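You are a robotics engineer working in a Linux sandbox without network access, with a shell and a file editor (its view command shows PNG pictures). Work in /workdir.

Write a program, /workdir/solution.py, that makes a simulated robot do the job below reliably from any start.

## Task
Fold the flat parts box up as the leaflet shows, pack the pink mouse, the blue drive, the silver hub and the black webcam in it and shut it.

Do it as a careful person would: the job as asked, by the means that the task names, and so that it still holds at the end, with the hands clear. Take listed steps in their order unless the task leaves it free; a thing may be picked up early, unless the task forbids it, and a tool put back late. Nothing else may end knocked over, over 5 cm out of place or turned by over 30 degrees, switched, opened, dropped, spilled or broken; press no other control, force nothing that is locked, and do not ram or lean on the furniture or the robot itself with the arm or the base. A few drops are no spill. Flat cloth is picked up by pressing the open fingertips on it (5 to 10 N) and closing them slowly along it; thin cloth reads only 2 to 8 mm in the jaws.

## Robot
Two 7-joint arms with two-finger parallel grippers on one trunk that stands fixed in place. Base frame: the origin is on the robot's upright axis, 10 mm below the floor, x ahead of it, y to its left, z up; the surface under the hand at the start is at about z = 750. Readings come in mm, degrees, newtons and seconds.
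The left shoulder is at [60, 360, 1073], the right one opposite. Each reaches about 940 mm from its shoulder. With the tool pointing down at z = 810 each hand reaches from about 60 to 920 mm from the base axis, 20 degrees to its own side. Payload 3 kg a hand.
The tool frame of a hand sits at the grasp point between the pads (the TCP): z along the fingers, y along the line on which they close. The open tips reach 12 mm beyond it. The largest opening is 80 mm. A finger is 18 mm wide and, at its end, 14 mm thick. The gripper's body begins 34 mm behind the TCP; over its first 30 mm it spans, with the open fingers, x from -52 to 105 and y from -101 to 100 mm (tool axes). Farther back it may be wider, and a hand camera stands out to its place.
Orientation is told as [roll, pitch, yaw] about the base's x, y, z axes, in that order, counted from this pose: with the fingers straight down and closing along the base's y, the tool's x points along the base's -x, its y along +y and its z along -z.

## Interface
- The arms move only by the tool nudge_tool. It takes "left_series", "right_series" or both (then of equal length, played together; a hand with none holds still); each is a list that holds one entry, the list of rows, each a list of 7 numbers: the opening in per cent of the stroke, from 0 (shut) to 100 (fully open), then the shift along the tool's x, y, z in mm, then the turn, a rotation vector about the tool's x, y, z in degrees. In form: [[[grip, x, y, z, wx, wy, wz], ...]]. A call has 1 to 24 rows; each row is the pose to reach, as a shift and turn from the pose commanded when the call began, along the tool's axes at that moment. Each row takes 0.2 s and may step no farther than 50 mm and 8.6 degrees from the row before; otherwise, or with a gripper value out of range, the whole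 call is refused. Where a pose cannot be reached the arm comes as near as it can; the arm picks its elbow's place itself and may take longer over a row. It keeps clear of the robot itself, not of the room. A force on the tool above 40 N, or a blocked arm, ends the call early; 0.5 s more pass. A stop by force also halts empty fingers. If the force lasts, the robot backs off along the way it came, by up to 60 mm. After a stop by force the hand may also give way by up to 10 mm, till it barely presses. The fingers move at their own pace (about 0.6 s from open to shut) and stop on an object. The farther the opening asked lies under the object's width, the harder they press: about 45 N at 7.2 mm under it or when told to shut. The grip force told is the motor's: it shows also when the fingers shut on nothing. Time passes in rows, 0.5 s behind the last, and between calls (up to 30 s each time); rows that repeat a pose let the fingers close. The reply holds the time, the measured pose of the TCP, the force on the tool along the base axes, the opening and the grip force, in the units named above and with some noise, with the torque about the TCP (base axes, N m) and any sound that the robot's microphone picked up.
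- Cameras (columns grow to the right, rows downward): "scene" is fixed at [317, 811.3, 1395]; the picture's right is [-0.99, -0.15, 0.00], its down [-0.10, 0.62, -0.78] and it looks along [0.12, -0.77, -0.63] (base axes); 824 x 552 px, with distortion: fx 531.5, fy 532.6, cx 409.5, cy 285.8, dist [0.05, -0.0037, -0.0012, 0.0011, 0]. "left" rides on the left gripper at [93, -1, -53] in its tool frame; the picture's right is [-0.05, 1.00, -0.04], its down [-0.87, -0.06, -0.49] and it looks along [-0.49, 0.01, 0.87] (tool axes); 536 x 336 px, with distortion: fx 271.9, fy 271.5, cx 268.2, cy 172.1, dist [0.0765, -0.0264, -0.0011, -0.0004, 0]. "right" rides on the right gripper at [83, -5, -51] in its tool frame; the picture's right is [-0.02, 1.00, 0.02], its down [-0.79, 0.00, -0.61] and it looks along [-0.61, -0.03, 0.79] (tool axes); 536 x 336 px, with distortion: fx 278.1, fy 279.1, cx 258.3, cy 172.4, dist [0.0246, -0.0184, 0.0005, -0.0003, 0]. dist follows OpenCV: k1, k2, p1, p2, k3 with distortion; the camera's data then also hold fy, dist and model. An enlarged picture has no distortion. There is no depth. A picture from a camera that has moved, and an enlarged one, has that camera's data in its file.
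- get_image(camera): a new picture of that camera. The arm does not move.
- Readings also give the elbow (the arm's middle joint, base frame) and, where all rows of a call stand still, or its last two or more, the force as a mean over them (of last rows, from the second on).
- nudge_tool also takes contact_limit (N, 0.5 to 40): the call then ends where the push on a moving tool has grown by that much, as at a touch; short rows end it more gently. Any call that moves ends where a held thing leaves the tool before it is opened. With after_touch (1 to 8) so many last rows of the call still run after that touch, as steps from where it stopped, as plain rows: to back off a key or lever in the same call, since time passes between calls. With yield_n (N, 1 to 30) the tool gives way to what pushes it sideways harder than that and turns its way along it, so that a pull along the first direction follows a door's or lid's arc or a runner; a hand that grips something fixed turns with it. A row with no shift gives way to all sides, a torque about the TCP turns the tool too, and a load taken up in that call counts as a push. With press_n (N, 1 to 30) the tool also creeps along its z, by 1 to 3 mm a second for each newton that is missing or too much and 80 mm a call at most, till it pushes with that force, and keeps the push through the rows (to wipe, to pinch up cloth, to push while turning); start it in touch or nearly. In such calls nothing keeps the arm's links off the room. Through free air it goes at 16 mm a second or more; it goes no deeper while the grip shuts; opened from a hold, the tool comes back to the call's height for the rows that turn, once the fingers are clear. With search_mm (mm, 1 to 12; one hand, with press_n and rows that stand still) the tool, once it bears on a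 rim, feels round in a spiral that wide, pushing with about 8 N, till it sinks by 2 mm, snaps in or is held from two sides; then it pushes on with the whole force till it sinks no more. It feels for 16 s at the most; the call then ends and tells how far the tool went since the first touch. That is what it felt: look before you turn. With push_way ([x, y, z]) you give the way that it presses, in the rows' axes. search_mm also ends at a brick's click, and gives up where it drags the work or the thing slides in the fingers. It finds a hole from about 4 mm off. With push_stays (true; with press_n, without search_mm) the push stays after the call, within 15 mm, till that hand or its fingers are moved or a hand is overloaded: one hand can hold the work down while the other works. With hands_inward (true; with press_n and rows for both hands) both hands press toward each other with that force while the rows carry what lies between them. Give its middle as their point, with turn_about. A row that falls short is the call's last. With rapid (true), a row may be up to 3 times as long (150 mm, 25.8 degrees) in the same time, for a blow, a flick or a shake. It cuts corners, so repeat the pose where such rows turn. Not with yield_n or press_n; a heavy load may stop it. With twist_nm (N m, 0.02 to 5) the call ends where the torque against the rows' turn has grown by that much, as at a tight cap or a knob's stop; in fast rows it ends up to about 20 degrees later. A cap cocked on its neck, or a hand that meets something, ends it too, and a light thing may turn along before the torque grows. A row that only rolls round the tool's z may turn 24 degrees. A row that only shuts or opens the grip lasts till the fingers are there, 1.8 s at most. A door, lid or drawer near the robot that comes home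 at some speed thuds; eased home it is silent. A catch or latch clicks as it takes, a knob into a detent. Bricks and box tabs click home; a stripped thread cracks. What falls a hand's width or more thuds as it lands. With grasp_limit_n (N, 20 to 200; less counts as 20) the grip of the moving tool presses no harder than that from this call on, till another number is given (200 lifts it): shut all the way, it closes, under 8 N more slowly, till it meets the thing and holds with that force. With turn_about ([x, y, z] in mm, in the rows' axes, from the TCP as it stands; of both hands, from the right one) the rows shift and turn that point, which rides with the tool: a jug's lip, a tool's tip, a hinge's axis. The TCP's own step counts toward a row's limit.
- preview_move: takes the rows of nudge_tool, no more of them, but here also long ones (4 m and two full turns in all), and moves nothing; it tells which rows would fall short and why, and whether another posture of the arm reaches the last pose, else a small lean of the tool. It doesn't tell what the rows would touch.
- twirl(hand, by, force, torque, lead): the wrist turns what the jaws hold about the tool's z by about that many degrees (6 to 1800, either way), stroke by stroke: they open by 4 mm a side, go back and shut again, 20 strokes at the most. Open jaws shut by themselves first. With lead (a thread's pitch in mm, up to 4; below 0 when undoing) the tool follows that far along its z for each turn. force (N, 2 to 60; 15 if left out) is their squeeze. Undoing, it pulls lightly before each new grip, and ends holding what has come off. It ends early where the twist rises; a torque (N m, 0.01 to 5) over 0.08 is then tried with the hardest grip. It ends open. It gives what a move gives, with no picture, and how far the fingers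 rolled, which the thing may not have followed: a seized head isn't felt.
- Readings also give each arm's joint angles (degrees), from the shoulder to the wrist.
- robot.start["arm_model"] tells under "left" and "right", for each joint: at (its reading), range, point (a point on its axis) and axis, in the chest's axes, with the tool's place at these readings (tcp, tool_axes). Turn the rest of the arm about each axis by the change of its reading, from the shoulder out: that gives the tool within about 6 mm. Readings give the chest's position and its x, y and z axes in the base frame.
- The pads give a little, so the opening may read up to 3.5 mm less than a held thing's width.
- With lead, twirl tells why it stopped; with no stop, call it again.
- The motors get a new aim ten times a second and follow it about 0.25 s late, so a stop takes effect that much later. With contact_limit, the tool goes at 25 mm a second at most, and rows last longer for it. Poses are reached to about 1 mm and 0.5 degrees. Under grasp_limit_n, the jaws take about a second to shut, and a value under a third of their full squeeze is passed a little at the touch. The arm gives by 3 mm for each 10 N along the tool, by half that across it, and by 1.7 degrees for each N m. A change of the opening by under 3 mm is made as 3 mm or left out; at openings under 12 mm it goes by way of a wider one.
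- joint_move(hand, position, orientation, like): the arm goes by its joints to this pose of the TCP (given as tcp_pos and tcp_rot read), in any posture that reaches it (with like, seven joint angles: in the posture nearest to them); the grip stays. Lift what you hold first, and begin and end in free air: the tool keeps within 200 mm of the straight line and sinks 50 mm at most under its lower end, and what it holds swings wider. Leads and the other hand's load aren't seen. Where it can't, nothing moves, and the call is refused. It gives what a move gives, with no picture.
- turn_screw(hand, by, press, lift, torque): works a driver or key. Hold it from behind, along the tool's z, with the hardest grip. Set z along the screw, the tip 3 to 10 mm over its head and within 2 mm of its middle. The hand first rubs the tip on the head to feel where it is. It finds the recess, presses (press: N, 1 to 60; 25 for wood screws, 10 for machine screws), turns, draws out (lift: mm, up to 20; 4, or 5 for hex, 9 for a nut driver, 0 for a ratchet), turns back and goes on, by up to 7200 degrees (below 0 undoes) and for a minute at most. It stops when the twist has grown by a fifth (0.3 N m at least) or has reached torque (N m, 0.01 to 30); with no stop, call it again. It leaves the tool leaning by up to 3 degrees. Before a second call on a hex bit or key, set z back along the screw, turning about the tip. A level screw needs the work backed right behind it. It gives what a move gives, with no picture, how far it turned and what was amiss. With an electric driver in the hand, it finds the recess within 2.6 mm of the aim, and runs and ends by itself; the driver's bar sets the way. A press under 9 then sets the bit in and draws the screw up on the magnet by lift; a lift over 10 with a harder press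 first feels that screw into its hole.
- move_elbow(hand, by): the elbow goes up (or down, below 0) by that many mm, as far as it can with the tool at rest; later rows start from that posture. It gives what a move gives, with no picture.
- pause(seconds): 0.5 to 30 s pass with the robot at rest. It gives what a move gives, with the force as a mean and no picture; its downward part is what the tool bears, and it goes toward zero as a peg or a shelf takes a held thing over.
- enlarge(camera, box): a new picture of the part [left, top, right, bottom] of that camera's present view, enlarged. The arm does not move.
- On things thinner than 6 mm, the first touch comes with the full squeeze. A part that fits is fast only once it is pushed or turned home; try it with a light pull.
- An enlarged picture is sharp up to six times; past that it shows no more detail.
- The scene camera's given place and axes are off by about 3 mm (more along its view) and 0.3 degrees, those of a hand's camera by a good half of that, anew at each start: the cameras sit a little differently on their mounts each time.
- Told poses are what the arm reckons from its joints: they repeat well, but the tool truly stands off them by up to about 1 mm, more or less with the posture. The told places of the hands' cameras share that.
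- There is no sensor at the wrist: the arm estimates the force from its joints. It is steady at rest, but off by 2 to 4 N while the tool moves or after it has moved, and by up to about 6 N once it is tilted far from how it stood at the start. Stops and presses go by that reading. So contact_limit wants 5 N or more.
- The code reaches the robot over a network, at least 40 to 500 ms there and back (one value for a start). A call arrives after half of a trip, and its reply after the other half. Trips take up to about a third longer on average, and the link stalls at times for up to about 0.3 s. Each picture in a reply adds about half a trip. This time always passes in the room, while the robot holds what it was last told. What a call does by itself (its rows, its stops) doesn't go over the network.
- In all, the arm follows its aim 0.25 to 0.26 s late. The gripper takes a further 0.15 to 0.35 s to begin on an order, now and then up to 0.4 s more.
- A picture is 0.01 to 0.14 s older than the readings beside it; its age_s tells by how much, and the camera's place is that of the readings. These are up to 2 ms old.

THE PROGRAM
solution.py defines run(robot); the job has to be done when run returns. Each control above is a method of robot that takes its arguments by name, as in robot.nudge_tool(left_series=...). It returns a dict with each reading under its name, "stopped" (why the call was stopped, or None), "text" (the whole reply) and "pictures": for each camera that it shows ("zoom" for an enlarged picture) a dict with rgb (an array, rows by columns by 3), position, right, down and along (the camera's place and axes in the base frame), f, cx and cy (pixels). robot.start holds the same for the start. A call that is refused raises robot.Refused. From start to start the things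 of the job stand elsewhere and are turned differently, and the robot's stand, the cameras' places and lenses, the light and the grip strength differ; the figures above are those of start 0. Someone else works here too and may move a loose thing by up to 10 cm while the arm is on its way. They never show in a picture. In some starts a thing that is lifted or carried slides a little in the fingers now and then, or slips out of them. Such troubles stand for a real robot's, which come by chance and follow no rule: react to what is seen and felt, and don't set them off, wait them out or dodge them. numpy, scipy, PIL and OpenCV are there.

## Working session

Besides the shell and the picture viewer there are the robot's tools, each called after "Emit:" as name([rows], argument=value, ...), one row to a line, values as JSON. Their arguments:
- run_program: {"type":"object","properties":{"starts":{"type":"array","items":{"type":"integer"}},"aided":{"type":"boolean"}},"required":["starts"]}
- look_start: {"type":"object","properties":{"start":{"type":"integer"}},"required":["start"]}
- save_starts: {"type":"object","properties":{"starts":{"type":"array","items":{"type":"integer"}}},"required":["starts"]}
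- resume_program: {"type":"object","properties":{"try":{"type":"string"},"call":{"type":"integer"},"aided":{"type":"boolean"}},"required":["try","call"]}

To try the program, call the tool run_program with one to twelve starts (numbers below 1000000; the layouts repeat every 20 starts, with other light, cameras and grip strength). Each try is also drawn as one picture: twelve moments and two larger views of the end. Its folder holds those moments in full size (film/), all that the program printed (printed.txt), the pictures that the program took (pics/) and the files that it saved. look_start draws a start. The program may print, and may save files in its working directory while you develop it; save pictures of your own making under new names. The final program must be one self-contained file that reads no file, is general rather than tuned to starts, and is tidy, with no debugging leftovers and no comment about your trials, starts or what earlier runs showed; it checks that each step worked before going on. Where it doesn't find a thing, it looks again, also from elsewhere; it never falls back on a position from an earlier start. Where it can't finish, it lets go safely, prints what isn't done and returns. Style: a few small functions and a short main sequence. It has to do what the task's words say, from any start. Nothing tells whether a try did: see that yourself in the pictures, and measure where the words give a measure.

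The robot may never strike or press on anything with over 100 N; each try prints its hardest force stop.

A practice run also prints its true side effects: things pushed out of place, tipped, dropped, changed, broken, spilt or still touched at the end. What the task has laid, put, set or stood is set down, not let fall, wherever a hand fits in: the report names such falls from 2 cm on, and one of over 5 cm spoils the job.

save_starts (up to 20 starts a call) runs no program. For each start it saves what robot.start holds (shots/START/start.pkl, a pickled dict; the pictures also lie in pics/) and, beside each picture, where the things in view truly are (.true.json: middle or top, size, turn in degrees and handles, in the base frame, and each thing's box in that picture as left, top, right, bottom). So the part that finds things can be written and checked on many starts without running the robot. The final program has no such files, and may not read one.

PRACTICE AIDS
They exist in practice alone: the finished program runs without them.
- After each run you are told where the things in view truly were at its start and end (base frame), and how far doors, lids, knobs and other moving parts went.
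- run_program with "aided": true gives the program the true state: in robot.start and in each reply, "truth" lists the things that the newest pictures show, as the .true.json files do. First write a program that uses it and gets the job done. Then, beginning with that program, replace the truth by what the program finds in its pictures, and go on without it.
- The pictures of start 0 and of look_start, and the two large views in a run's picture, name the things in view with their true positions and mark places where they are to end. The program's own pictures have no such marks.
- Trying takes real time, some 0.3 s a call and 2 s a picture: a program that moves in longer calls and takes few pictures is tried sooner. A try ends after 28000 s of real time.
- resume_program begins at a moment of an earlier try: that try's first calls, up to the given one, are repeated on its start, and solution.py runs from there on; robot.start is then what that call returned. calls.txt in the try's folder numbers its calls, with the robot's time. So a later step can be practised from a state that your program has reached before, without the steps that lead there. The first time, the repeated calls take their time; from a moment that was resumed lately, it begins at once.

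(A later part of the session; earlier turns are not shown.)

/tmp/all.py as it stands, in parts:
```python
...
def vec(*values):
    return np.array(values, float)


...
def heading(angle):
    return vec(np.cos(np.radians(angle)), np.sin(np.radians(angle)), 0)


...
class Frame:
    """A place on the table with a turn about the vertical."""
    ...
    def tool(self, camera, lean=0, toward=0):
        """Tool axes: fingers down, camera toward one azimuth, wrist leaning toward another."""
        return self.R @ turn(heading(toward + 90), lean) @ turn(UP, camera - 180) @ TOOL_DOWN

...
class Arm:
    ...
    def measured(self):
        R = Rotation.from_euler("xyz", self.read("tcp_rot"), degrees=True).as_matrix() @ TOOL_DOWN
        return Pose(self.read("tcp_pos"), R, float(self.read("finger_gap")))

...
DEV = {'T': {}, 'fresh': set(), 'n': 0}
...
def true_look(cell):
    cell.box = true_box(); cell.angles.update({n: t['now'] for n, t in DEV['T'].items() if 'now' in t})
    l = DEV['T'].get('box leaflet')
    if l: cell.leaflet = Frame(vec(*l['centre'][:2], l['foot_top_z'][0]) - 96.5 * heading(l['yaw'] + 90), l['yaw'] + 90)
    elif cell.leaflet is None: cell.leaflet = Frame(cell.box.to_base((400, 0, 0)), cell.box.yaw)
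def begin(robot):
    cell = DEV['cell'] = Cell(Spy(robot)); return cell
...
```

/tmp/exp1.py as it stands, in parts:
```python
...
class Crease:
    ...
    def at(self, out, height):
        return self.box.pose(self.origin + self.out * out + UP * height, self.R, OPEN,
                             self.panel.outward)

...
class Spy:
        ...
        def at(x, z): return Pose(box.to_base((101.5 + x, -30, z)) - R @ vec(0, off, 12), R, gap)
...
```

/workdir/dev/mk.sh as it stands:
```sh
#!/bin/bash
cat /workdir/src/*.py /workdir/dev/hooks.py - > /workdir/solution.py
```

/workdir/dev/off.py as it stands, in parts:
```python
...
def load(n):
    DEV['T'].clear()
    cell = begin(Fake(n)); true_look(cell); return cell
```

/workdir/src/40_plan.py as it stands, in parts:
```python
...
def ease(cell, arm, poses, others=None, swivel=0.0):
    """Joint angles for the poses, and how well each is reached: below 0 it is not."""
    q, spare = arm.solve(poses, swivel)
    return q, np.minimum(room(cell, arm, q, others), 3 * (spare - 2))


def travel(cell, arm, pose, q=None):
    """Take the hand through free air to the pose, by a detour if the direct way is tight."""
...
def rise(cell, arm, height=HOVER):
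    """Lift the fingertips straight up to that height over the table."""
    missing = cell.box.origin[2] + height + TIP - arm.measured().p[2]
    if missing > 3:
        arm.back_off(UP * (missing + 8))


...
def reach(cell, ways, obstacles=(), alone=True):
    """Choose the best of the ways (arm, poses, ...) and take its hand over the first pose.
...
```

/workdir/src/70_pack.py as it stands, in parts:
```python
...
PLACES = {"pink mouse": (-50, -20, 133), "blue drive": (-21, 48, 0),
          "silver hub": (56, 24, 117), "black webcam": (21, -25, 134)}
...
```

```bash
cd /workdir && dev/mk.sh <<'E'
import pickle
def run(robot):
    cell = begin(robot); L, R = cell.arms; data = []
    true_look(cell); z = cell.box.origin[2]
    if 'box leaflet' not in DEV['T']: cell.leaflet = Frame((900, 0, z), 0)
    def shot(arm, tag):
        r = cell.robot.get_image(camera=arm.name); data.append((tag, arm.name, r['pictures'][arm.name], tuple(arm.measured()))); true_look(cell)
    T = Frame((0, 0, z), 0)
    try:
        for arm, xy in ((R, (350, -200)), (L, (350, 200)), (R, (560, -150))):
            rise(cell, arm, 320); travel(cell, arm, T.pose((*xy, 330), T.tool(180), 80)); shot(arm, 'survey')
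        box = cell.box
        for arm, cams, c in ((L, (90, 180, -90, 0), (0, 60)), (R, (-90, 180, 0), (0, -20))):
            for cam in cams:
                for d in (80, 0):
                    pose = box.pose(vec(*c, 230) + d * heading(cam), box.tool(cam), 80)
                    if ease(cell, arm, [pose])[1][0] > 5:
                        reach(cell, [(arm, [pose])]); shot(arm, 'blank'); break
        for name in PLACES:
            t = DEV['T'][name]; at = Frame((*t['centre'][:2], z), t['yaw'] + 90 * (t['size'][1] > t['size'][0]))
            arm, _ = reach(cell, [(a, [at.pose((0, 0, 110), at.tool(c), 80)]) for a in (R, L) for c in (0, 180)]); shot(arm, name)
    except Exception as e: print('ERR', repr(e))
    pickle.dump((data, DEV['T']), open('data.pkl', 'wb'))
_print = print
def print(*a):
    if a and a[0] != 'reach': _print(*a)
E
```

```text
(no output)
```

Emit:
run_program(starts=[0,1,2,3,4,5,6,7,8,9], aided=true)

```text
start 0: the program ran to its end; ended at 56 s after 32 calls; force stops 0; side effects: none; picture: runs/092_start0/film.png
truly, at the start (base frame, mm): flat parts box middle [424.0, 130.0, 751.0], turned -9.0 degrees; pink mouse middle [537.0, -290.0, 766.0], turned 94.0 degrees; flat parts box inside top [424.0, 132.0, 753.0], turned -9.0 degrees; blue drive middle [433.0, -289.0, 758.0], turned -172.0 degrees; silver hub middle [449.0, -140.0, 758.0], turned -151.0 degrees; black webcam middle [539.0, -172.0, 763.0], turned -101.0 degrees; box leaflet middle [754.0, 41.0, 882.0], turned -108.0 degrees; flat parts box right back ear middle [563.0, 213.0, 751.0], turned to 0.0 degrees (shut 90.0, open 0.0); flat parts box right side middle [547.0, 111.0, 751.0], turned to 0.0 degrees (shut 90.0, open 0.0); flat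 parts box right lid wing middle [569.0, 316.0, 751.0], turned to 0.0 degrees (shut 90.0, open 0.0); flat parts box back wall middle [440.0, 233.0, 751.0], turned to -0.0 degrees (shut 90.0, open 0.0); flat parts box right front ear middle [530.0, 5.0, 751.0], turned to -0.0 degrees (shut 90.0, open 0.0); flat parts box lid middle [456.0, 331.0, 751.0], turned to 0.0 degrees (shut 90.0, open 0.0); flat parts box inner wall middle [400.0, -23.0, 751.0], turned to 0.0 degrees (shut 90.0, open 0.0); flat parts box lid flap middle [471.0, 424.0, 751.0], turned to 0.0 degrees (shut 90.0, open 0.0); flat parts box front wall middle [408.0, 27.0, 751.0], turned to -0.0 degrees (shut 90.0, open 0.0)
truly, at the end (base frame, mm): flat parts box middle [424.0, 130.0, 751.0], turned -9.0 degrees; flat parts box inside top [424.0, 132.0, 753.0], turned -9.0 degrees; silver hub middle [449.0, -140.0, 758.0], turned -151.0 degrees; black webcam middle [539.0, -172.0, 763.0], turned -101.0 degrees; flat parts box right front ear middle [530.0, 5.0, 751.0], turned to -0.0 degrees (shut 90.0, open 0.0); flat parts box inner wall middle [400.0, -23.0, 751.0], turned to 0.0 degrees (shut 90.0, open 0.0); flat parts box wall top middle [404.0, 2.0, 751.0], turned to -0.0 degrees (shut 90.0, open 0.0); flat parts box lid flap middle [471.0, 424.0, 751.0], turned to 0.0 degrees (shut 90.0, open 0.0); flat parts box front wall middle [408.0, 27.0, 751.0], turned to -0.0 degrees (shut 90.0, open 0.0); flat parts box lid middle [456.0, 331.0, 751.0], turned to 0.0 degrees (shut 90.0, open 0.0); flat parts box left lid wing middle [344.0, 352.0, 751.0], turned to 0.0 degrees (shut 90.0, open 0.0); flat parts box right lid wing middle [569.0, 316.0, 751.0], turned to 0.0 degrees (shut 90.0,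 open 0.0); box leaflet middle [754.0, 41.0, 882.0], turned -108.0 degrees; flat parts box right side middle [547.0, 111.0, 751.0], turned to 0.0 degrees (shut 90.0, open 0.0); flat parts box back wall middle [440.0, 233.0, 751.0], turned to -0.0 degrees (shut 90.0, open 0.0); flat parts box left back ear middle [318.0, 252.0, 751.0], turned to 0.0 degrees (shut 90.0, open 0.0)
truly, parts that move: flat parts box right back ear turns from 90 (shut) to 0 (open) degrees: 0 at the start, 0 to 0 on the way, 0 at the end; flat parts box right side turns from 90 (shut) to 0 (open) degrees: 0 at the start, 0 to 0 on the way, 0 at the end; flat parts box right lid wing turns from 90 (shut) to 0 (open) degrees: 0 at the start, 0 to 0 on the way, 0 at the end; flat parts box back wall turns from 90 (shut) to 0 (open) degrees: -0 at the start, -0 to -0 on the way, -0 at the end; flat parts box right front ear turns from 90 (shut) to 0 (open) degrees: -0 at the start, -0 to -0 on the way, -0 at the end; flat parts box lid turns from 90 (shut) to 0 (open) degrees: 0 at the start, 0 to 0 on the way, 0 at the end; flat parts box inner wall turns from 90 (shut) to 0 (open) degrees: 0 at the start, 0 to 0 on the way, 0 at the end; flat parts box lid flap turns from 90 (shut) to 0 (open) degrees: 0 at the start, 0 to 0 on the way, 0 at the end

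start 1: the program ran to its end; ended at 55 s after 32 calls; force stops 0; side effects: none; picture: runs/092_start1/film.png
truly, at the start (base frame, mm): flat parts box middle [618.0, 72.0, 736.0], turned 11.0 degrees; pink mouse middle [644.0, -190.0, 749.0], turned 68.0 degrees; flat parts box inside top [618.0, 73.0, 738.0], turned 11.0 degrees; blue drive middle [450.0, -144.0, 744.0], turned -64.0 degrees; silver hub middle [668.0, -310.0, 744.0], turned -136.0 degrees; black webcam middle [473.0, -292.0, 747.0], turned -49.0 degrees; flat parts box left side middle [496.0, 48.0, 736.0], turned to 0.0 degrees (shut 90.0, open 0.0); flat parts box left back ear middle [477.0, 150.0, 736.0], turned to 0.0 degrees (shut 90.0, open 0.0); flat parts box left front ear middle [517.0, -57.0, 736.0], turned to -0.0 degrees (shut 90.0, open 0.0); flat parts box back wall middle [598.0, 174.0, 736.0], turned to -0.0 degrees (shut 90.0, open 0.0); flat parts box left lid wing middle [467.0, 252.0, 736.0], turned to 0.0 degrees (shut 90.0, open 0.0); flat parts box front wall middle [638.0, -31.0, 736.0], turned to -0.0 degrees (shut 90.0, open 0.0); flat parts box wall top middle [643.0, -56.0, 736.0], turned to -0.0 degrees (shut 90.0, open 0.0); flat parts box lid middle [579.0, 271.0, 736.0], turned to 0.0 degrees (shut 90.0, open 0.0); flat parts box inner wall middle [648.0, -81.0, 736.0], turned to 0.0 degrees (shut 90.0, open 0.0); flat parts box right side middle [740.0, 95.0, 736.0], turned to 0.0 degrees (shut 90.0, open 0.0)
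truly, at the end (base frame, mm): flat parts box middle [618.0, 72.0, 736.0], turned 11.0 degrees; pink mouse middle [644.0, -190.0, 749.0], turned 68.0 degrees; flat parts box inside top [618.0, 73.0, 738.0], turned 11.0 degrees; blue drive middle [450.0, -144.0, 744.0], turned -64.0 degrees; silver hub middle [668.0, -310.0, 744.0], turned -136.0 degrees; black webcam middle [473.0, -292.0, 747.0], turned -49.0 degrees; flat parts box left front ear middle [517.0, -57.0, 736.0], turned to -0.0 degrees (shut 90.0, open 0.0); flat parts box lid flap middle [561.0, 364.0, 736.0], turned to 0.0 degrees (shut 90.0, open 0.0); flat parts box inner wall middle [648.0, -81.0, 736.0], turned to 0.0 degrees (shut 90.0, open 0.0); flat parts box wall top middle [643.0, -56.0, 736.0], turned to -0.0 degrees (shut 90.0, open 0.0); flat parts box left lid wing middle [467.0, 252.0, 736.0], turned to 0.0 degrees (shut 90.0, open 0.0); flat parts box lid middle [579.0, 271.0, 736.0], turned to 0.0 degrees (shut 90.0, open 0.0); flat parts box front wall middle [638.0, -31.0, 736.0], turned to -0.0 degrees (shut 90.0, open 0.0); flat parts box left side middle [496.0, 48.0, 736.0], turned to 0.0 degrees (shut 90.0, open 0.0); flat parts box right lid wing middle [691.0, 296.0, 736.0], turned to 0.0 degrees (shut 90.0, open 0.0); flat parts box left back ear middle [477.0, 150.0, 736.0], turned to 0.0 degrees (shut 90.0, open 0.0)
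truly, parts that move: flat parts box left side turns from 90 (shut) to 0 (open) degrees: 0 at the start, 0 to 0 on the way, 0 at the end; flat parts box left back ear turns from 90 (shut) to 0 (open) degrees: 0 at the start, 0 to 0 on the way, 0 at the end; flat parts box left front ear turns from 90 (shut) to 0 (open) degrees: -0 at the start, -0 to -0 on the way, -0 at the end; flat parts box back wall turns from 90 (shut) to 0 (open) degrees: -0 at the start, -0 to -0 on the way, -0 at the end; flat parts box left lid wing turns from 90 (shut) to 0 (open) degrees: 0 at the start, 0 to 0 on the way, 0 at the end; flat parts box front wall turns from 90 (shut) to 0 (open) degrees: -0 at the start, -0 to -0 on the way, -0 at the end; flat parts box wall top turns from 90 (shut) to 0 (open) degrees: -0 at the start, -0 to -0 on the way, -0 at the end; flat parts box lid turns from 90 (shut) to 0 (open) degrees: 0 at the start, 0 to 0 on the way, 0 at the end

start 2: the program ran to its end; ended at 53 s after 32 calls; force stops 0; side effects: none; picture: runs/092_start2/film.png
truly, at the start (base frame, mm): flat parts box middle [616.0, 100.0, 738.0], turned 21.0 degrees; pink mouse middle [461.0, -157.0, 752.0], turned -139.0 degrees; flat parts box inside top [616.0, 102.0, 740.0], turned 21.0 degrees; blue drive middle [570.0, -201.0, 745.0], turned -138.0 degrees; silver hub middle [607.0, -281.0, 745.0], turned -22.0 degrees; black webcam middle [425.0, -291.0, 750.0], turned -49.0 degrees; flat parts box right side middle [733.0, 144.0, 738.0], turned to 0.0 degrees (shut 90.0, open 0.0); flat parts box right back ear middle [696.0, 241.0, 738.0], turned to 0.0 degrees (shut 90.0, open 0.0); flat parts box back wall middle [580.0, 198.0, 738.0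], turned to -0.0 degrees (shut 90.0, open 0.0); flat parts box right front ear middle [770.0, 44.0, 738.0], turned to -0.0 degrees (shut 90.0, open 0.0); flat parts box front wall middle [653.0, 2.0, 738.0], turned to -0.0 degrees (shut 90.0, open 0.0); flat parts box right lid wing middle [651.0, 333.0, 738.0], turned to 0.0 degrees (shut 90.0, open 0.0); flat parts box lid middle [545.0, 290.0, 738.0], turned to -0.0 degrees (shut 90.0, open 0.0); flat parts box wall top middle [662.0, -22.0, 738.0], turned to -0.0 degrees (shut 90.0, open 0.0); box leaflet middle [933.0, 114.0, 870.0], turned -95.0 degrees; flat parts box left side middle [500.0, 56.0, 738.0], turned to 0.0 degrees (shut 90.0, open 0.0)
truly, at the end (base frame, mm): flat parts box middle [616.0, 100.0, 738.0], turned 21.0 degrees; pink mouse middle [461.0, -157.0, 752.0], turned -139.0 degrees; flat parts box inside top [616.0, 102.0, 740.0], turned 21.0 degrees; blue drive middle [570.0, -201.0, 745.0], turned -138.0 degrees; silver hub middle [607.0, -281.0, 745.0], turned -22.0 degrees; black webcam middle [425.0, -291.0, 750.0], turned -49.0 degrees; flat parts box lid flap middle [512.0, 379.0, 738.0], turned to 0.0 degrees (shut 90.0, open 0.0); flat parts box left front ear middle [538.0, -44.0, 738.0], turned to -0.0 degrees (shut 90.0, open 0.0); flat parts box lid middle [545.0, 290.0, 738.0], turned to -0.0 degrees (shut 90.0, open 0.0); flat parts box left lid wing middle [437.0, 253.0, 738.0], turned to 0.0 degrees (shut 90.0, open 0.0); flat parts box right lid wing middle [651.0, 333.0, 738.0], turned to 0.0 degrees (shut 90.0, open 0.0); flat parts box inner wall middle [671.0, -46.0, 738.0], turned to 0.0 degrees (shut 90.0, open 0.0); flat parts box back wall middle [580.0, 198.0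, 738.0], turned to -0.0 degrees (shut 90.0, open 0.0); flat parts box left side middle [500.0, 56.0, 738.0], turned to 0.0 degrees (shut 90.0, open 0.0); flat parts box wall top middle [662.0, -22.0, 738.0], turned to -0.0 degrees (shut 90.0, open 0.0); flat parts box left back ear middle [464.0, 153.0, 738.0], turned to 0.0 degrees (shut 90.0, open 0.0)
truly, parts that move: flat parts box right side turns from 90 (shut) to 0 (open) degrees: 0 at the start, 0 to 0 on the way, 0 at the end; flat parts box right back ear turns from 90 (shut) to 0 (open) degrees: 0 at the start, 0 to 0 on the way, 0 at the end; flat parts box back wall turns from 90 (shut) to 0 (open) degrees: -0 at the start, -0 to -0 on the way, -0 at the end; flat parts box right front ear turns from 90 (shut) to 0 (open) degrees: -0 at the start, -0 to -0 on the way, -0 at the end; flat parts box front wall turns from 90 (shut) to 0 (open) degrees: -0 at the start, -0 to -0 on the way, -0 at the end; flat parts box right lid wing turns from 90 (shut) to 0 (open) degrees: 0 at the start, 0 to 0 on the way, 0 at the end; flat parts box lid turns from 90 (shut) to 0 (open) degrees: -0 at the start, -0 to -0 on the way, -0 at the end; flat parts box wall top turns from 90 (shut) to 0 (open) degrees: -0 at the start, -0 to -0 on the way, -0 at the end

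start 3: the program ran to its end; ended at 54 s after 29 calls; force stops 0; side effects: none; picture: runs/092_start3/film.png
truly, at the start (base frame, mm): flat parts box middle [506.0, 78.0, 740.0], turned 26.0 degrees; pink mouse middle [375.0, -348.0, 755.0], turned -32.0 degrees; flat parts box inside top [505.0, 80.0, 741.0], turned 26.0 degrees; blue drive middle [548.0, -223.0, 747.0], turned -169.0 degrees; silver hub middle [495.0, -293.0, 748.0], turned 111.0 degrees; black webcam middle [394.0, -160.0, 752.0], turned 155.0 degrees; flat parts box left side middle [394.0, 25.0, 740.0], turned to 0.0 degrees (shut 90.0, open 0.0); flat parts box left back ear middle [350.0, 118.0, 740.0], turned to 0.0 degrees (shut 90.0, open 0.0); flat parts box left front ear middle [440.0, -71.0, 740.0], turned to -0.0 degrees (shut 90.0, open 0.0); flat parts box back wall middle [461.0, 172.0, 740.0], turned to -0.0 degrees (shut 90.0, open 0.0); flat parts box front wall middle [551.0, -16.0, 740.0], turned to -0.0 degrees (shut 90.0, open 0.0); flat parts box wall top middle [562.0, -39.0, 740.0], turned to -0.0 degrees (shut 90.0, open 0.0); flat parts box inner wall middle [573.0, -62.0, 740.0], turned to 0.0 degrees (shut 90.0, open 0.0); flat parts box left lid wing middle [314.0, 215.0, 740.0], turned to 0.0 degrees (shut 90.0, open 0.0); flat parts box lid middle [419.0, 262.0, 740.0], turned to -0.0 degrees (shut 90.0, open 0.0); flat parts box right side middle [618.0, 132.0, 740.0], turned to 0.0 degrees (shut 90.0, open 0.0)
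truly, at the end (base frame, mm): flat parts box middle [506.0, 78.0, 740.0], turned 26.0 degrees; pink mouse middle [375.0, -348.0, 755.0], turned -32.0 degrees; flat parts box inside top [505.0, 80.0, 741.0], turned 26.0 degrees; blue drive middle [548.0, -223.0, 747.0], turned -169.0 degrees; silver hub middle [495.0, -293.0, 748.0], turned 111.0 degrees; black webcam middle [394.0, -160.0, 752.0], turned 155.0 degrees; flat parts box left front ear middle [440.0, -71.0, 740.0], turned to -0.0 degrees (shut 90.0, open 0.0); flat parts box left side middle [394.0, 25.0, 740.0], turned to 0.0 degrees (shut 90.0, open 0.0); flat parts box inner wall middle [573.0, -62.0, 740.0], turned to 0.0 degrees (shut 90.0, open 0.0); flat parts box wall top middle [562.0, -39.0, 740.0], turned to -0.0 degrees (shut 90.0, open 0.0); flat parts box front wall middle [551.0, -16.0, 740.0], turned to -0.0 degrees (shut 90.0, open 0.0); flat parts box lid flap middle [378.0, 347.0, 740.0], turned to 0.0 degrees (shut 90.0, open 0.0); flat parts box right lid wing middle [520.0, 314.0, 740.0], turned to 0.0 degrees (shut 90.0, open 0.0); flat parts box left back ear middle [350.0, 118.0, 740.0], turned to 0.0 degrees (shut 90.0, open 0.0); flat parts box lid middle [419.0, 262.0, 740.0], turned to -0.0 degrees (shut 90.0, open 0.0); flat parts box right back ear middle [573.0, 225.0, 740.0], turned to 0.0 degrees (shut 90.0, open 0.0)
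truly, parts that move: flat parts box left side turns from 90 (shut) to 0 (open) degrees: 0 at the start, 0 to 0 on the way, 0 at the end; flat parts box left back ear turns from 90 (shut) to 0 (open) degrees: 0 at the start, 0 to 0 on the way, 0 at the end; flat parts box left front ear turns from 90 (shut) to 0 (open) degrees: -0 at the start, -0 to -0 on the way, -0 at the end; flat parts box back wall turns from 90 (shut) to 0 (open) degrees: -0 at the start, -0 to -0 on the way, -0 at the end; flat parts box front wall turns from 90 (shut) to 0 (open) degrees: -0 at the start, -0 to -0 on the way, -0 at the end; flat parts box wall top turns from 90 (shut) to 0 (open) degrees: -0 at the start, -0 to -0 on the way, -0 at the end; flat parts box inner wall turns from 90 (shut) to 0 (open) degrees: 0 at the start, 0 to 0 on the way, 0 at the end; flat parts box left lid wing turns from 90 (shut) to 0 (open) degrees: 0 at the start, 0 to 0 on the way, 0 at the end

start 4: the program ran to its end; ended at 55 s after 32 calls; force stops 0; side effects: none; picture: runs/092_start4/film.png
truly, at the start (base frame, mm): flat parts box middle [688.0, 201.0, 740.0], turned -8.0 degrees; pink mouse middle [567.0, -206.0, 755.0], turned 26.0 degrees; flat parts box inside top [688.0, 202.0, 742.0], turned -8.0 degrees; blue drive middle [813.0, -132.0, 747.0], turned 157.0 degrees; silver hub middle [558.0, -101.0, 748.0], turned -19.0 degrees; black webcam middle [678.0, -19.0, 751.0], turned -13.0 degrees; flat parts box left side middle [565.0, 218.0, 740.0], turned to 0.0 degrees (shut 90.0, open 0.0); flat parts box left back ear middle [580.0, 321.0, 740.0], turned to 0.0 degrees (shut 90.0, open 0.0); flat parts box left front ear middle [550.0, 113.0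, 740.0], turned to -0.0 degrees (shut 90.0, open 0.0); flat parts box back wall middle [703.0, 304.0, 740.0], turned to -0.0 degrees (shut 90.0, open 0.0); flat parts box left lid wing middle [604.0, 421.0, 740.0], turned to 0.0 degrees (shut 90.0, open 0.0); flat parts box front wall middle [673.0, 97.0, 740.0], turned to -0.0 degrees (shut 90.0, open 0.0); flat parts box wall top middle [669.0, 72.0, 740.0], turned to -0.0 degrees (shut 90.0, open 0.0); flat parts box lid middle [717.0, 402.0, 740.0], turned to 0.0 degrees (shut 90.0, open 0.0); flat parts box inner wall middle [666.0, 47.0, 740.0], turned to 0.0 degrees (shut 90.0, open 0.0); flat parts box right side middle [811.0, 183.0, 740.0], turned to 0.0 degrees (shut 90.0, open 0.0)
truly, at the end (base frame, mm): flat parts box middle [688.0, 201.0, 740.0], turned -8.0 degrees; pink mouse middle [567.0, -206.0, 755.0], turned 26.0 degrees; flat parts box inside top [688.0, 202.0, 742.0], turned -8.0 degrees; blue drive middle [813.0, -132.0, 747.0], turned 157.0 degrees; silver hub middle [558.0, -101.0, 748.0], turned -19.0 degrees; black webcam middle [678.0, -19.0, 751.0], turned -13.0 degrees; flat parts box inner wall middle [666.0, 47.0, 740.0], turned to 0.0 degrees (shut 90.0, open 0.0); flat parts box wall top middle [669.0, 72.0, 740.0], turned to -0.0 degrees (shut 90.0, open 0.0); flat parts box front wall middle [673.0, 97.0, 740.0], turned to -0.0 degrees (shut 90.0, open 0.0); flat parts box right front ear middle [795.0, 77.0, 740.0], turned to -0.0 degrees (shut 90.0, open 0.0); flat parts box left front ear middle [550.0, 113.0, 740.0], turned to -0.0 degrees (shut 90.0, open 0.0); flat parts box right side middle [811.0, 183.0, 740.0], turned to 0.0 degrees (shut 90.0, open 0.0); flat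 parts box left lid wing middle [604.0, 421.0, 740.0], turned to 0.0 degrees (shut 90.0, open 0.0); flat parts box left side middle [565.0, 218.0, 740.0], turned to 0.0 degrees (shut 90.0, open 0.0); flat parts box left back ear middle [580.0, 321.0, 740.0], turned to 0.0 degrees (shut 90.0, open 0.0); flat parts box back wall middle [703.0, 304.0, 740.0], turned to -0.0 degrees (shut 90.0, open 0.0)
truly, parts that move: flat parts box left side turns from 90 (shut) to 0 (open) degrees: 0 at the start, 0 to 0 on the way, 0 at the end; flat parts box left back ear turns from 90 (shut) to 0 (open) degrees: 0 at the start, 0 to 0 on the way, 0 at the end; flat parts box left front ear turns from 90 (shut) to 0 (open) degrees: -0 at the start, -0 to -0 on the way, -0 at the end; flat parts box back wall turns from 90 (shut) to 0 (open) degrees: -0 at the start, -0 to -0 on the way, -0 at the end; flat parts box left lid wing turns from 90 (shut) to 0 (open) degrees: 0 at the start, 0 to 0 on the way, 0 at the end; flat parts box front wall turns from 90 (shut) to 0 (open) degrees: -0 at the start, -0 to -0 on the way, -0 at the end; flat parts box wall top turns from 90 (shut) to 0 (open) degrees: -0 at the start, -0 to -0 on the way, -0 at the end; flat parts box lid turns from 90 (shut) to 0 (open) degrees: 0 at the start, 0 to 0 on the way, 0 at the end

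start 5: the program ran to its end; ended at 41 s after 21 calls; force stops 0; side effects: none; picture: runs/092_start5/film.png
truly, at the start (base frame, mm): flat parts box middle [512.0, 245.0, 739.0], turned -13.0 degrees; pink mouse middle [396.0, -223.0, 754.0], turned 66.0 degrees; flat parts box inside top [512.0, 247.0, 741.0], turned -13.0 degrees; blue drive middle [602.0, -51.0, 746.0], turned 83.0 degrees; silver hub middle [564.0, -283.0, 747.0], turned -108.0 degrees; black webcam middle [495.0, -42.0, 750.0], turned -64.0 degrees; flat parts box front wall middle [489.0, 143.0, 739.0], turned to -0.0 degrees (shut 90.0, open 0.0); flat parts box wall top middle [484.0, 118.0, 739.0], turned to -0.0 degrees (shut 90.0, open 0.0); flat parts box left side middle [391.0, 272.0, 739.0], turned to -0.0 degrees (shut 90.0, open 0.0); flat parts box left front ear middle [368.0, 168.0, 739.0], turned to -0.0 degrees (shut 90.0, open 0.0); flat parts box inner wall middle [478.0, 93.0, 739.0], turned to 0.0 degrees (shut 90.0, open 0.0); flat parts box back wall middle [535.0, 347.0, 739.0], turned to -0.0 degrees (shut 90.0, open 0.0); flat parts box right side middle [633.0, 218.0, 739.0], turned to 0.0 degrees (shut 90.0, open 0.0); flat parts box right front ear middle [610.0, 114.0, 739.0], turned to -0.0 degrees (shut 90.0, open 0.0); flat parts box left back ear middle [414.0, 373.0, 739.0], turned to 0.0 degrees (shut 90.0, open 0.0); flat parts box right back ear middle [656.0, 319.0, 739.0], turned to 0.0 degrees (shut 90.0, open 0.0)
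truly, at the end (base frame, mm): flat parts box middle [512.0, 245.0, 739.0], turned -13.0 degrees; pink mouse middle [396.0, -223.0, 754.0], turned 66.0 degrees; flat parts box inside top [512.0, 247.0, 741.0], turned -13.0 degrees; blue drive middle [602.0, -51.0, 746.0], turned 83.0 degrees; flat parts box front wall middle [489.0, 143.0, 739.0], turned to -0.0 degrees (shut 90.0, open 0.0); flat parts box wall top middle [484.0, 118.0, 739.0], turned to -0.0 degrees (shut 90.0, open 0.0); flat parts box inner wall middle [478.0, 93.0, 739.0], turned to 0.0 degrees (shut 90.0, open 0.0); flat parts box left lid wing middle [446.0, 471.0, 739.0], turned to 0.0 degrees (shut 90.0, open 0.0); flat parts box lid middle [557.0, 443.0, 739.0], turned to 0.0 degrees (shut 90.0, open 0.0); flat parts box left back ear middle [414.0, 373.0, 739.0], turned to 0.0 degrees (shut 90.0, open 0.0); flat parts box right front ear middle [610.0, 114.0, 739.0], turned to -0.0 degrees (shut 90.0, open 0.0); flat parts box left front ear middle [368.0, 168.0, 739.0], turned to -0.0 degrees (shut 90.0, open 0.0); flat parts box back wall middle [535.0, 347.0, 739.0], turned to -0.0 degrees (shut 90.0, open 0.0); flat parts box lid flap middle [577.0, 536.0, 739.0], turned to 0.0 degrees (shut 90.0, open 0.0); flat parts box right side middle [633.0, 218.0, 739.0], turned to 0.0 degrees (shut 90.0, open 0.0); flat parts box left side middle [391.0, 272.0, 739.0], turned to -0.0 degrees (shut 90.0, open 0.0)
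truly, parts that move: flat parts box front wall turns from 90 (shut) to 0 (open) degrees: -0 at the start, -0 to -0 on the way, -0 at the end; flat parts box wall top turns from 90 (shut) to 0 (open) degrees: -0 at the start, -0 to -0 on the way, -0 at the end; flat parts box left side turns from 90 (shut) to 0 (open) degrees: -0 at the start, -0 to -0 on the way, -0 at the end; flat parts box left front ear turns from 90 (shut) to 0 (open) degrees: -0 at the start, -0 to -0 on the way, -0 at the end; flat parts box inner wall turns from 90 (shut) to 0 (open) degrees: 0 at the start, 0 to 0 on the way, 0 at the end; flat parts box back wall turns from 90 (shut) to 0 (open) degrees: -0 at the start, -0 to -0 on the way, -0 at the end; flat parts box right side turns from 90 (shut) to 0 (open) degrees: 0 at the start, 0 to 0 on the way, 0 at the end; flat parts box right front ear turns from 90 (shut) to 0 (open) degrees: -0 at the start, -0 to -0 on the way, -0 at the end
  why r sw0 j7@0:48 room@0:500 other@0:-22 dq0 | sw-30 j4@0:50 room@0:494 other@0:-22 dq0 | sw30 j7@0:41 room@0:481 other@0:-22 dq0 free inf
ERR Trouble('no hand finds room')

start 6: the program ran to its end; ended at 74 s after 35 calls; force stops 0; side effects: none; picture: runs/092_start6/film.png
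truly, at the start (base frame, mm): flat parts box middle [587.0, 218.0, 747.0], turned -11.0 degrees; pink mouse middle [399.0, -247.0, 760.0], turned 4.0 degrees; flat parts box inside top [587.0, 219.0, 749.0], turned -11.0 degrees; blue drive middle [555.0, -117.0, 754.0], turned -115.0 degrees; silver hub middle [470.0, -36.0, 755.0], turned -119.0 degrees; black webcam middle [652.0, -151.0, 759.0], turned -47.0 degrees; flat parts box back wall middle [608.0, 320.0, 747.0], turned to -0.0 degrees (shut 90.0, open 0.0); flat parts box right side middle [709.0, 193.0, 747.0], turned to 0.0 degrees (shut 90.0, open 0.0); flat parts box front wall middle [567.0, 115.0, 747.0], turned to -0.0 degrees (shut 90.0, open 0.0); flat parts box left side middle [465.0, 242.0, 747.0], turned to 0.0 degrees (shut 90.0, open 0.0); flat parts box right back ear middle [729.0, 295.0, 747.0], turned to 0.0 degrees (shut 90.0, open 0.0); flat parts box wall top middle [561.0, 90.0, 747.0], turned to -0.0 degrees (shut 90.0, open 0.0); flat parts box left back ear middle [486.0, 344.0, 747.0], turned to 0.0 degrees (shut 90.0, open 0.0); flat parts box right front ear middle [688.0, 89.0, 747.0], turned to -0.0 degrees (shut 90.0, open 0.0); flat parts box inner wall middle [556.0, 65.0, 747.0], turned to 0.0 degrees (shut 90.0, open 0.0); flat parts box left front ear middle [444.0, 138.0, 747.0], turned to -0.0 degrees (shut 90.0, open 0.0)
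truly, at the end (base frame, mm): flat parts box middle [587.0, 218.0, 747.0], turned -11.0 degrees; pink mouse middle [399.0, -247.0, 760.0], turned 4.0 degrees; flat parts box inside top [587.0, 219.0, 749.0], turned -11.0 degrees; blue drive middle [555.0, -117.0, 754.0], turned -115.0 degrees; silver hub middle [470.0, -36.0, 755.0], turned -119.0 degrees; black webcam middle [652.0, -151.0, 759.0], turned -47.0 degrees; flat parts box left lid wing middle [516.0, 442.0, 747.0], turned to 0.0 degrees (shut 90.0, open 0.0); flat parts box inner wall middle [556.0, 65.0, 747.0], turned to 0.0 degrees (shut 90.0, open 0.0); flat parts box right front ear middle [688.0, 89.0, 747.0], turned to -0.0 degrees (shut 90.0, open 0.0); flat parts box left back ear middle [486.0, 344.0, 747.0], turned to 0.0 degrees (shut 90.0, open 0.0); flat parts box wall top middle [561.0, 90.0, 747.0], turned to -0.0 degrees (shut 90.0, open 0.0); box leaflet middle [887.0, 33.0, 879.0], turned -105.0 degrees; flat parts box lid middle [627.0, 417.0, 747.0], turned to 0.0 degrees (shut 90.0, open 0.0); flat parts box front wall middle [567.0, 115.0, 747.0], turned to -0.0 degrees (shut 90.0, open 0.0); flat parts box lid flap middle [646.0, 510.0, 747.0], turned to 0.0 degrees (shut 90.0, open 0.0); flat parts box back wall middle [608.0, 320.0, 747.0], turned to -0.0 degrees (shut 90.0, open 0.0)
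truly, parts that move: flat parts box back wall turns from 90 (shut) to 0 (open) degrees: -0 at the start, -0 to -0 on the way, -0 at the end; flat parts box right side turns from 90 (shut) to 0 (open) degrees: 0 at the start, 0 to 0 on the way, 0 at the end; flat parts box front wall turns from 90 (shut) to 0 (open) degrees: -0 at the start, -0 to -0 on the way, -0 at the end; flat parts box left side turns from 90 (shut) to 0 (open) degrees: 0 at the start, 0 to 0 on the way, 0 at the end; flat parts box right back ear turns from 90 (shut) to 0 (open) degrees: 0 at the start, 0 to 0 on the way, 0 at the end; flat parts box wall top turns from 90 (shut) to 0 (open) degrees: -0 at the start, -0 to -0 on the way, -0 at the end; flat parts box left back ear turns from 90 (shut) to 0 (open) degrees: 0 at the start, 0 to 0 on the way, 0 at the end; flat parts box right front ear turns from 90 (shut) to 0 (open) degrees: -0 at the start, -0 to -0 on the way, -0 at the end

start 7: the program ran to its end; ended at 60 s after 34 calls; force stops 0; side effects: none; picture: runs/092_start7/film.png
truly, at the start (base frame, mm): flat parts box middle [435.0, 172.0, 733.0], turned 6.0 degrees; pink mouse middle [452.0, -118.0, 746.0], turned 38.0 degrees; flat parts box inside top [435.0, 173.0, 734.0], turned 6.0 degrees; blue drive middle [638.0, -223.0, 739.0], turned 153.0 degrees; silver hub middle [618.0, -53.0, 740.0], turned -163.0 degrees; black webcam middle [361.0, -118.0, 745.0], turned 58.0 degrees; flat parts box right side middle [558.0, 184.0, 733.0], turned to 0.0 degrees (shut 90.0, open 0.0); flat parts box right back ear middle [548.0, 287.0, 733.0], turned to 0.0 degrees (shut 90.0, open 0.0); box leaflet middle [795.0, 184.0, 864.0], turned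 -86.0 degrees; flat parts box right front ear middle [569.0, 78.0, 733.0], turned to -0.0 degrees (shut 90.0, open 0.0); flat parts box back wall middle [424.0, 275.0, 733.0], turned to -0.0 degrees (shut 90.0, open 0.0); flat parts box front wall middle [445.0, 68.0, 733.0], turned to -0.0 degrees (shut 90.0, open 0.0); flat parts box right lid wing middle [528.0, 388.0, 733.0], turned to 0.0 degrees (shut 90.0, open 0.0); flat parts box wall top middle [448.0, 42.0, 733.0], turned to -0.0 degrees (shut 90.0, open 0.0); flat parts box inner wall middle [451.0, 17.0, 733.0], turned to 0.0 degrees (shut 90.0, open 0.0); flat parts box lid middle [414.0, 374.0, 733.0], turned to 0.0 degrees (shut 90.0, open 0.0)
truly, at the end (base frame, mm): flat parts box middle [435.0, 172.0, 733.0], turned 6.0 degrees; pink mouse middle [452.0, -118.0, 746.0], turned 38.0 degrees; flat parts box inside top [435.0, 173.0, 734.0], turned 6.0 degrees; blue drive middle [638.0, -223.0, 739.0], turned 153.0 degrees; silver hub middle [618.0, -53.0, 740.0], turned -163.0 degrees; black webcam middle [361.0, -118.0, 745.0], turned 58.0 degrees; flat parts box inner wall middle [451.0, 17.0, 733.0], turned to 0.0 degrees (shut 90.0, open 0.0); flat parts box left front ear middle [322.0, 53.0, 733.0], turned to -0.0 degrees (shut 90.0, open 0.0); flat parts box wall top middle [448.0, 42.0, 733.0], turned to -0.0 degrees (shut 90.0, open 0.0); flat parts box front wall middle [445.0, 68.0, 733.0], turned to -0.0 degrees (shut 90.0, open 0.0); flat parts box lid flap middle [405.0, 468.0, 733.0], turned to 0.0 degrees (shut 90.0, open 0.0); flat parts box right lid wing middle [528.0, 388.0, 733.0], turned to 0.0 degrees (shut 90.0, open 0.0); flat parts box lid middle [414.0, 374.0, 733.0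], turned to 0.0 degrees (shut 90.0, open 0.0); flat parts box left side middle [311.0, 159.0, 733.0], turned to 0.0 degrees (shut 90.0, open 0.0); flat parts box right back ear middle [548.0, 287.0, 733.0], turned to 0.0 degrees (shut 90.0, open 0.0); flat parts box back wall middle [424.0, 275.0, 733.0], turned to -0.0 degrees (shut 90.0, open 0.0)
truly, parts that move: flat parts box right side turns from 90 (shut) to 0 (open) degrees: 0 at the start, 0 to 0 on the way, 0 at the end; flat parts box right back ear turns from 90 (shut) to 0 (open) degrees: 0 at the start, 0 to 0 on the way, 0 at the end; flat parts box right front ear turns from 90 (shut) to 0 (open) degrees: -0 at the start, -0 to -0 on the way, -0 at the end; flat parts box back wall turns from 90 (shut) to 0 (open) degrees: -0 at the start, -0 to -0 on the way, -0 at the end; flat parts box front wall turns from 90 (shut) to 0 (open) degrees: -0 at the start, -0 to -0 on the way, -0 at the end; flat parts box right lid wing turns from 90 (shut) to 0 (open) degrees: 0 at the start, 0 to 0 on the way, 0 at the end; flat parts box wall top turns from 90 (shut) to 0 (open) degrees: -0 at the start, -0 to -0 on the way, -0 at the end; flat parts box inner wall turns from 90 (shut) to 0 (open) degrees: 0 at the start, 0 to 0 on the way, 0 at the end

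start 8: the program ran to its end; ended at 70 s after 36 calls; force stops 0; side effects: none; picture: runs/092_start8/film.png
truly, at the start (base frame, mm): flat parts box middle [523.0, 68.0, 740.0], turned -2.0 degrees; pink mouse middle [435.0, -171.0, 755.0], turned -10.0 degrees; flat parts box inside top [523.0, 70.0, 741.0], turned -2.0 degrees; blue drive middle [351.0, -318.0, 747.0], turned -82.0 degrees; silver hub middle [607.0, -319.0, 747.0], turned 142.0 degrees; black webcam middle [309.0, -136.0, 752.0], turned -48.0 degrees; flat parts box back wall middle [527.0, 172.0, 740.0], turned to -0.0 degrees (shut 90.0, open 0.0); flat parts box right back ear middle [650.0, 167.0, 740.0], turned to 0.0 degrees (shut 90.0, open 0.0); flat parts box right side middle [647.0, 64.0, 740.0], turned to 0.0 degrees (shut 90.0, open 0.0); flat parts box left back ear middle [403.0, 176.0, 740.0], turned to 0.0 degrees (shut 90.0, open 0.0); flat parts box left side middle [399.0, 73.0, 740.0], turned to 0.0 degrees (shut 90.0, open 0.0); flat parts box lid middle [530.0, 271.0, 740.0], turned to 0.0 degrees (shut 90.0, open 0.0); flat parts box front wall middle [519.0, -36.0, 740.0], turned to -0.0 degrees (shut 90.0, open 0.0); flat parts box wall top middle [518.0, -62.0, 740.0], turned to -0.0 degrees (shut 90.0, open 0.0); flat parts box right lid wing middle [644.0, 270.0, 740.0], turned to 0.0 degrees (shut 90.0, open 0.0); flat parts box left lid wing middle [416.0, 278.0, 740.0], turned to 0.0 degrees (shut 90.0, open 0.0)
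truly, at the end (base frame, mm): flat parts box middle [523.0, 68.0, 740.0], turned -2.0 degrees; pink mouse middle [435.0, -171.0, 755.0], turned -10.0 degrees; flat parts box inside top [523.0, 70.0, 741.0], turned -2.0 degrees; silver hub middle [607.0, -319.0, 747.0], turned 142.0 degrees; black webcam middle [309.0, -136.0, 752.0], turned -48.0 degrees; flat parts box left front ear middle [395.0, -34.0, 740.0], turned to -0.0 degrees (shut 90.0, open 0.0); flat parts box inner wall middle [517.0, -87.0, 740.0], turned to 0.0 degrees (shut 90.0, open 0.0); flat parts box wall top middle [518.0, -62.0, 740.0], turned to -0.0 degrees (shut 90.0, open 0.0); flat parts box left side middle [399.0, 73.0, 740.0], turned to 0.0 degrees (shut 90.0, open 0.0); flat parts box front wall middle [519.0, -36.0, 740.0], turned to -0.0 degrees (shut 90.0, open 0.0); flat parts box left back ear middle [403.0, 176.0, 740.0], turned to 0.0 degrees (shut 90.0, open 0.0); flat parts box right front ear middle [643.0, -43.0, 740.0], turned to -0.0 degrees (shut 90.0, open 0.0); flat parts box back wall middle [527.0, 172.0, 740.0], turned to -0.0 degrees (shut 90.0, open 0.0); flat parts box right side middle [647.0, 64.0, 740.0], turned to 0.0 degrees (shut 90.0, open 0.0); flat parts box left lid wing middle [416.0, 278.0, 740.0], turned to 0.0 degrees (shut 90.0, open 0.0)
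truly, parts that move: flat parts box back wall turns from 90 (shut) to 0 (open) degrees: -0 at the start, -0 to -0 on the way, -0 at the end; flat parts box right back ear turns from 90 (shut) to 0 (open) degrees: 0 at the start, 0 to 0 on the way, 0 at the end; flat parts box right side turns from 90 (shut) to 0 (open) degrees: 0 at the start, 0 to 0 on the way, 0 at the end; flat parts box left back ear turns from 90 (shut) to 0 (open) degrees: 0 at the start, 0 to 0 on the way, 0 at the end; flat parts box left side turns from 90 (shut) to 0 (open) degrees: 0 at the start, 0 to 0 on the way, 0 at the end; flat parts box lid turns from 90 (shut) to 0 (open) degrees: 0 at the start, 0 to 0 on the way, 0 at the end; flat parts box front wall turns from 90 (shut) to 0 (open) degrees: -0 at the start, -0 to -0 on the way, -0 at the end; flat parts box wall top turns from 90 (shut) to 0 (open) degrees: -0 at the start, -0 to -0 on the way, -0 at the end

start 9: the program ran to its end; ended at 41 s after 20 calls; force stops 0; side effects: none; picture: runs/092_start9/film.png
truly, at the start (base frame, mm): flat parts box middle [434.0, 261.0, 733.0], turned 21.0 degrees; pink mouse middle [483.0, -56.0, 747.0], turned 158.0 degrees; flat parts box inside top [434.0, 263.0, 734.0], turned 21.0 degrees; blue drive middle [576.0, -207.0, 739.0], turned -40.0 degrees; silver hub middle [363.0, -105.0, 740.0], turned 102.0 degrees; black webcam middle [345.0, 20.0, 745.0], turned 89.0 degrees; flat parts box right side middle [550.0, 306.0, 733.0], turned to 0.0 degrees (shut 90.0, open 0.0); flat parts box right front ear middle [588.0, 206.0, 733.0], turned to -0.0 degrees (shut 90.0, open 0.0); flat parts box right back ear middle [513.0, 402.0, 733.0], turned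 to 0.0 degrees (shut 90.0, open 0.0); flat parts box front wall middle [471.0, 164.0, 733.0], turned to -0.0 degrees (shut 90.0, open 0.0); flat parts box back wall middle [397.0, 359.0, 733.0], turned to -0.0 degrees (shut 90.0, open 0.0); flat parts box wall top middle [481.0, 140.0, 733.0], turned to -0.0 degrees (shut 90.0, open 0.0); flat parts box inner wall middle [490.0, 116.0, 733.0], turned to 0.0 degrees (shut 90.0, open 0.0); flat parts box left side middle [318.0, 217.0, 733.0], turned to 0.0 degrees (shut 90.0, open 0.0); box leaflet middle [775.0, 163.0, 864.0], turned -82.0 degrees; flat parts box right lid wing middle [468.0, 495.0, 733.0], turned to 0.0 degrees (shut 90.0, open 0.0)
truly, at the end (base frame, mm): flat parts box middle [434.0, 261.0, 733.0], turned 21.0 degrees; pink mouse middle [483.0, -56.0, 747.0], turned 158.0 degrees; flat parts box inside top [434.0, 263.0, 734.0], turned 21.0 degrees; blue drive middle [576.0, -207.0, 739.0], turned -40.0 degrees; silver hub middle [363.0, -105.0, 740.0], turned 102.0 degrees; black webcam middle [345.0, 20.0, 745.0], turned 89.0 degrees; flat parts box left side middle [318.0, 217.0, 733.0], turned to 0.0 degrees (shut 90.0, open 0.0); flat parts box right lid wing middle [468.0, 495.0, 733.0], turned to 0.0 degrees (shut 90.0, open 0.0); flat parts box right back ear middle [513.0, 402.0, 733.0], turned to 0.0 degrees (shut 90.0, open 0.0); flat parts box left front ear middle [356.0, 118.0, 733.0], turned to -0.0 degrees (shut 90.0, open 0.0); flat parts box front wall middle [471.0, 164.0, 733.0], turned to -0.0 degrees (shut 90.0, open 0.0); flat parts box lid middle [362.0, 451.0, 733.0], turned to -0.0 degrees (shut 90.0, open 0.0); flat parts box left back ear middle [282.0, 314.0,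 733.0], turned to 0.0 degrees (shut 90.0, open 0.0); flat parts box back wall middle [397.0, 359.0, 733.0], turned to -0.0 degrees (shut 90.0, open 0.0); flat parts box wall top middle [481.0, 140.0, 733.0], turned to -0.0 degrees (shut 90.0, open 0.0); flat parts box inner wall middle [490.0, 116.0, 733.0], turned to 0.0 degrees (shut 90.0, open 0.0)
truly, parts that move: flat parts box right side turns from 90 (shut) to 0 (open) degrees: 0 at the start, 0 to 0 on the way, 0 at the end; flat parts box right front ear turns from 90 (shut) to 0 (open) degrees: -0 at the start, -0 to -0 on the way, -0 at the end; flat parts box right back ear turns from 90 (shut) to 0 (open) degrees: 0 at the start, 0 to 0 on the way, 0 at the end; flat parts box front wall turns from 90 (shut) to 0 (open) degrees: -0 at the start, -0 to -0 on the way, -0 at the end; flat parts box back wall turns from 90 (shut) to 0 (open) degrees: -0 at the start, -0 to -0 on the way, -0 at the end; flat parts box wall top turns from 90 (shut) to 0 (open) degrees: -0 at the start, -0 to -0 on the way, -0 at the end; flat parts box inner wall turns from 90 (shut) to 0 (open) degrees: 0 at the start, 0 to 0 on the way, 0 at the end; flat parts box left side turns from 90 (shut) to 0 (open) degrees: 0 at the start, 0 to 0 on the way, 0 at the end
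  why r sw0 j4@0:19 room@0:198 other@0:-59 dq0 | sw-30 j4@0:19 room@0:198 other@0:-59 dq0 | sw30 j4@0:19 room@0:198 other@0:-59 dq0 free inf
ERR Trouble('no hand finds room')
```

```bash
cd /workdir && ls runs/092_start0 && python - <<'E'
import pickle,cv2,numpy as np
rows=[]
for n in (0,3,7):
    d,T=pickle.load(open(f'/workdir/runs/092_start{n}/data.pkl','rb'))
    ims=[cv2.resize(x[2]['rgb'][...,::-1],(402,252),interpolation=cv2.INTER_AREA) for x in d]
    sel=ims[:4]+ims[-4:]
    rows+= [np.hstack(sel[:4]),np.hstack(sel[4:])]
cv2.imwrite('/workdir/pics/m.png',np.vstack(rows))
E
```

```text
calls.txt
data.pkl
film
film.png
pics
printed.txt
solution.py
```

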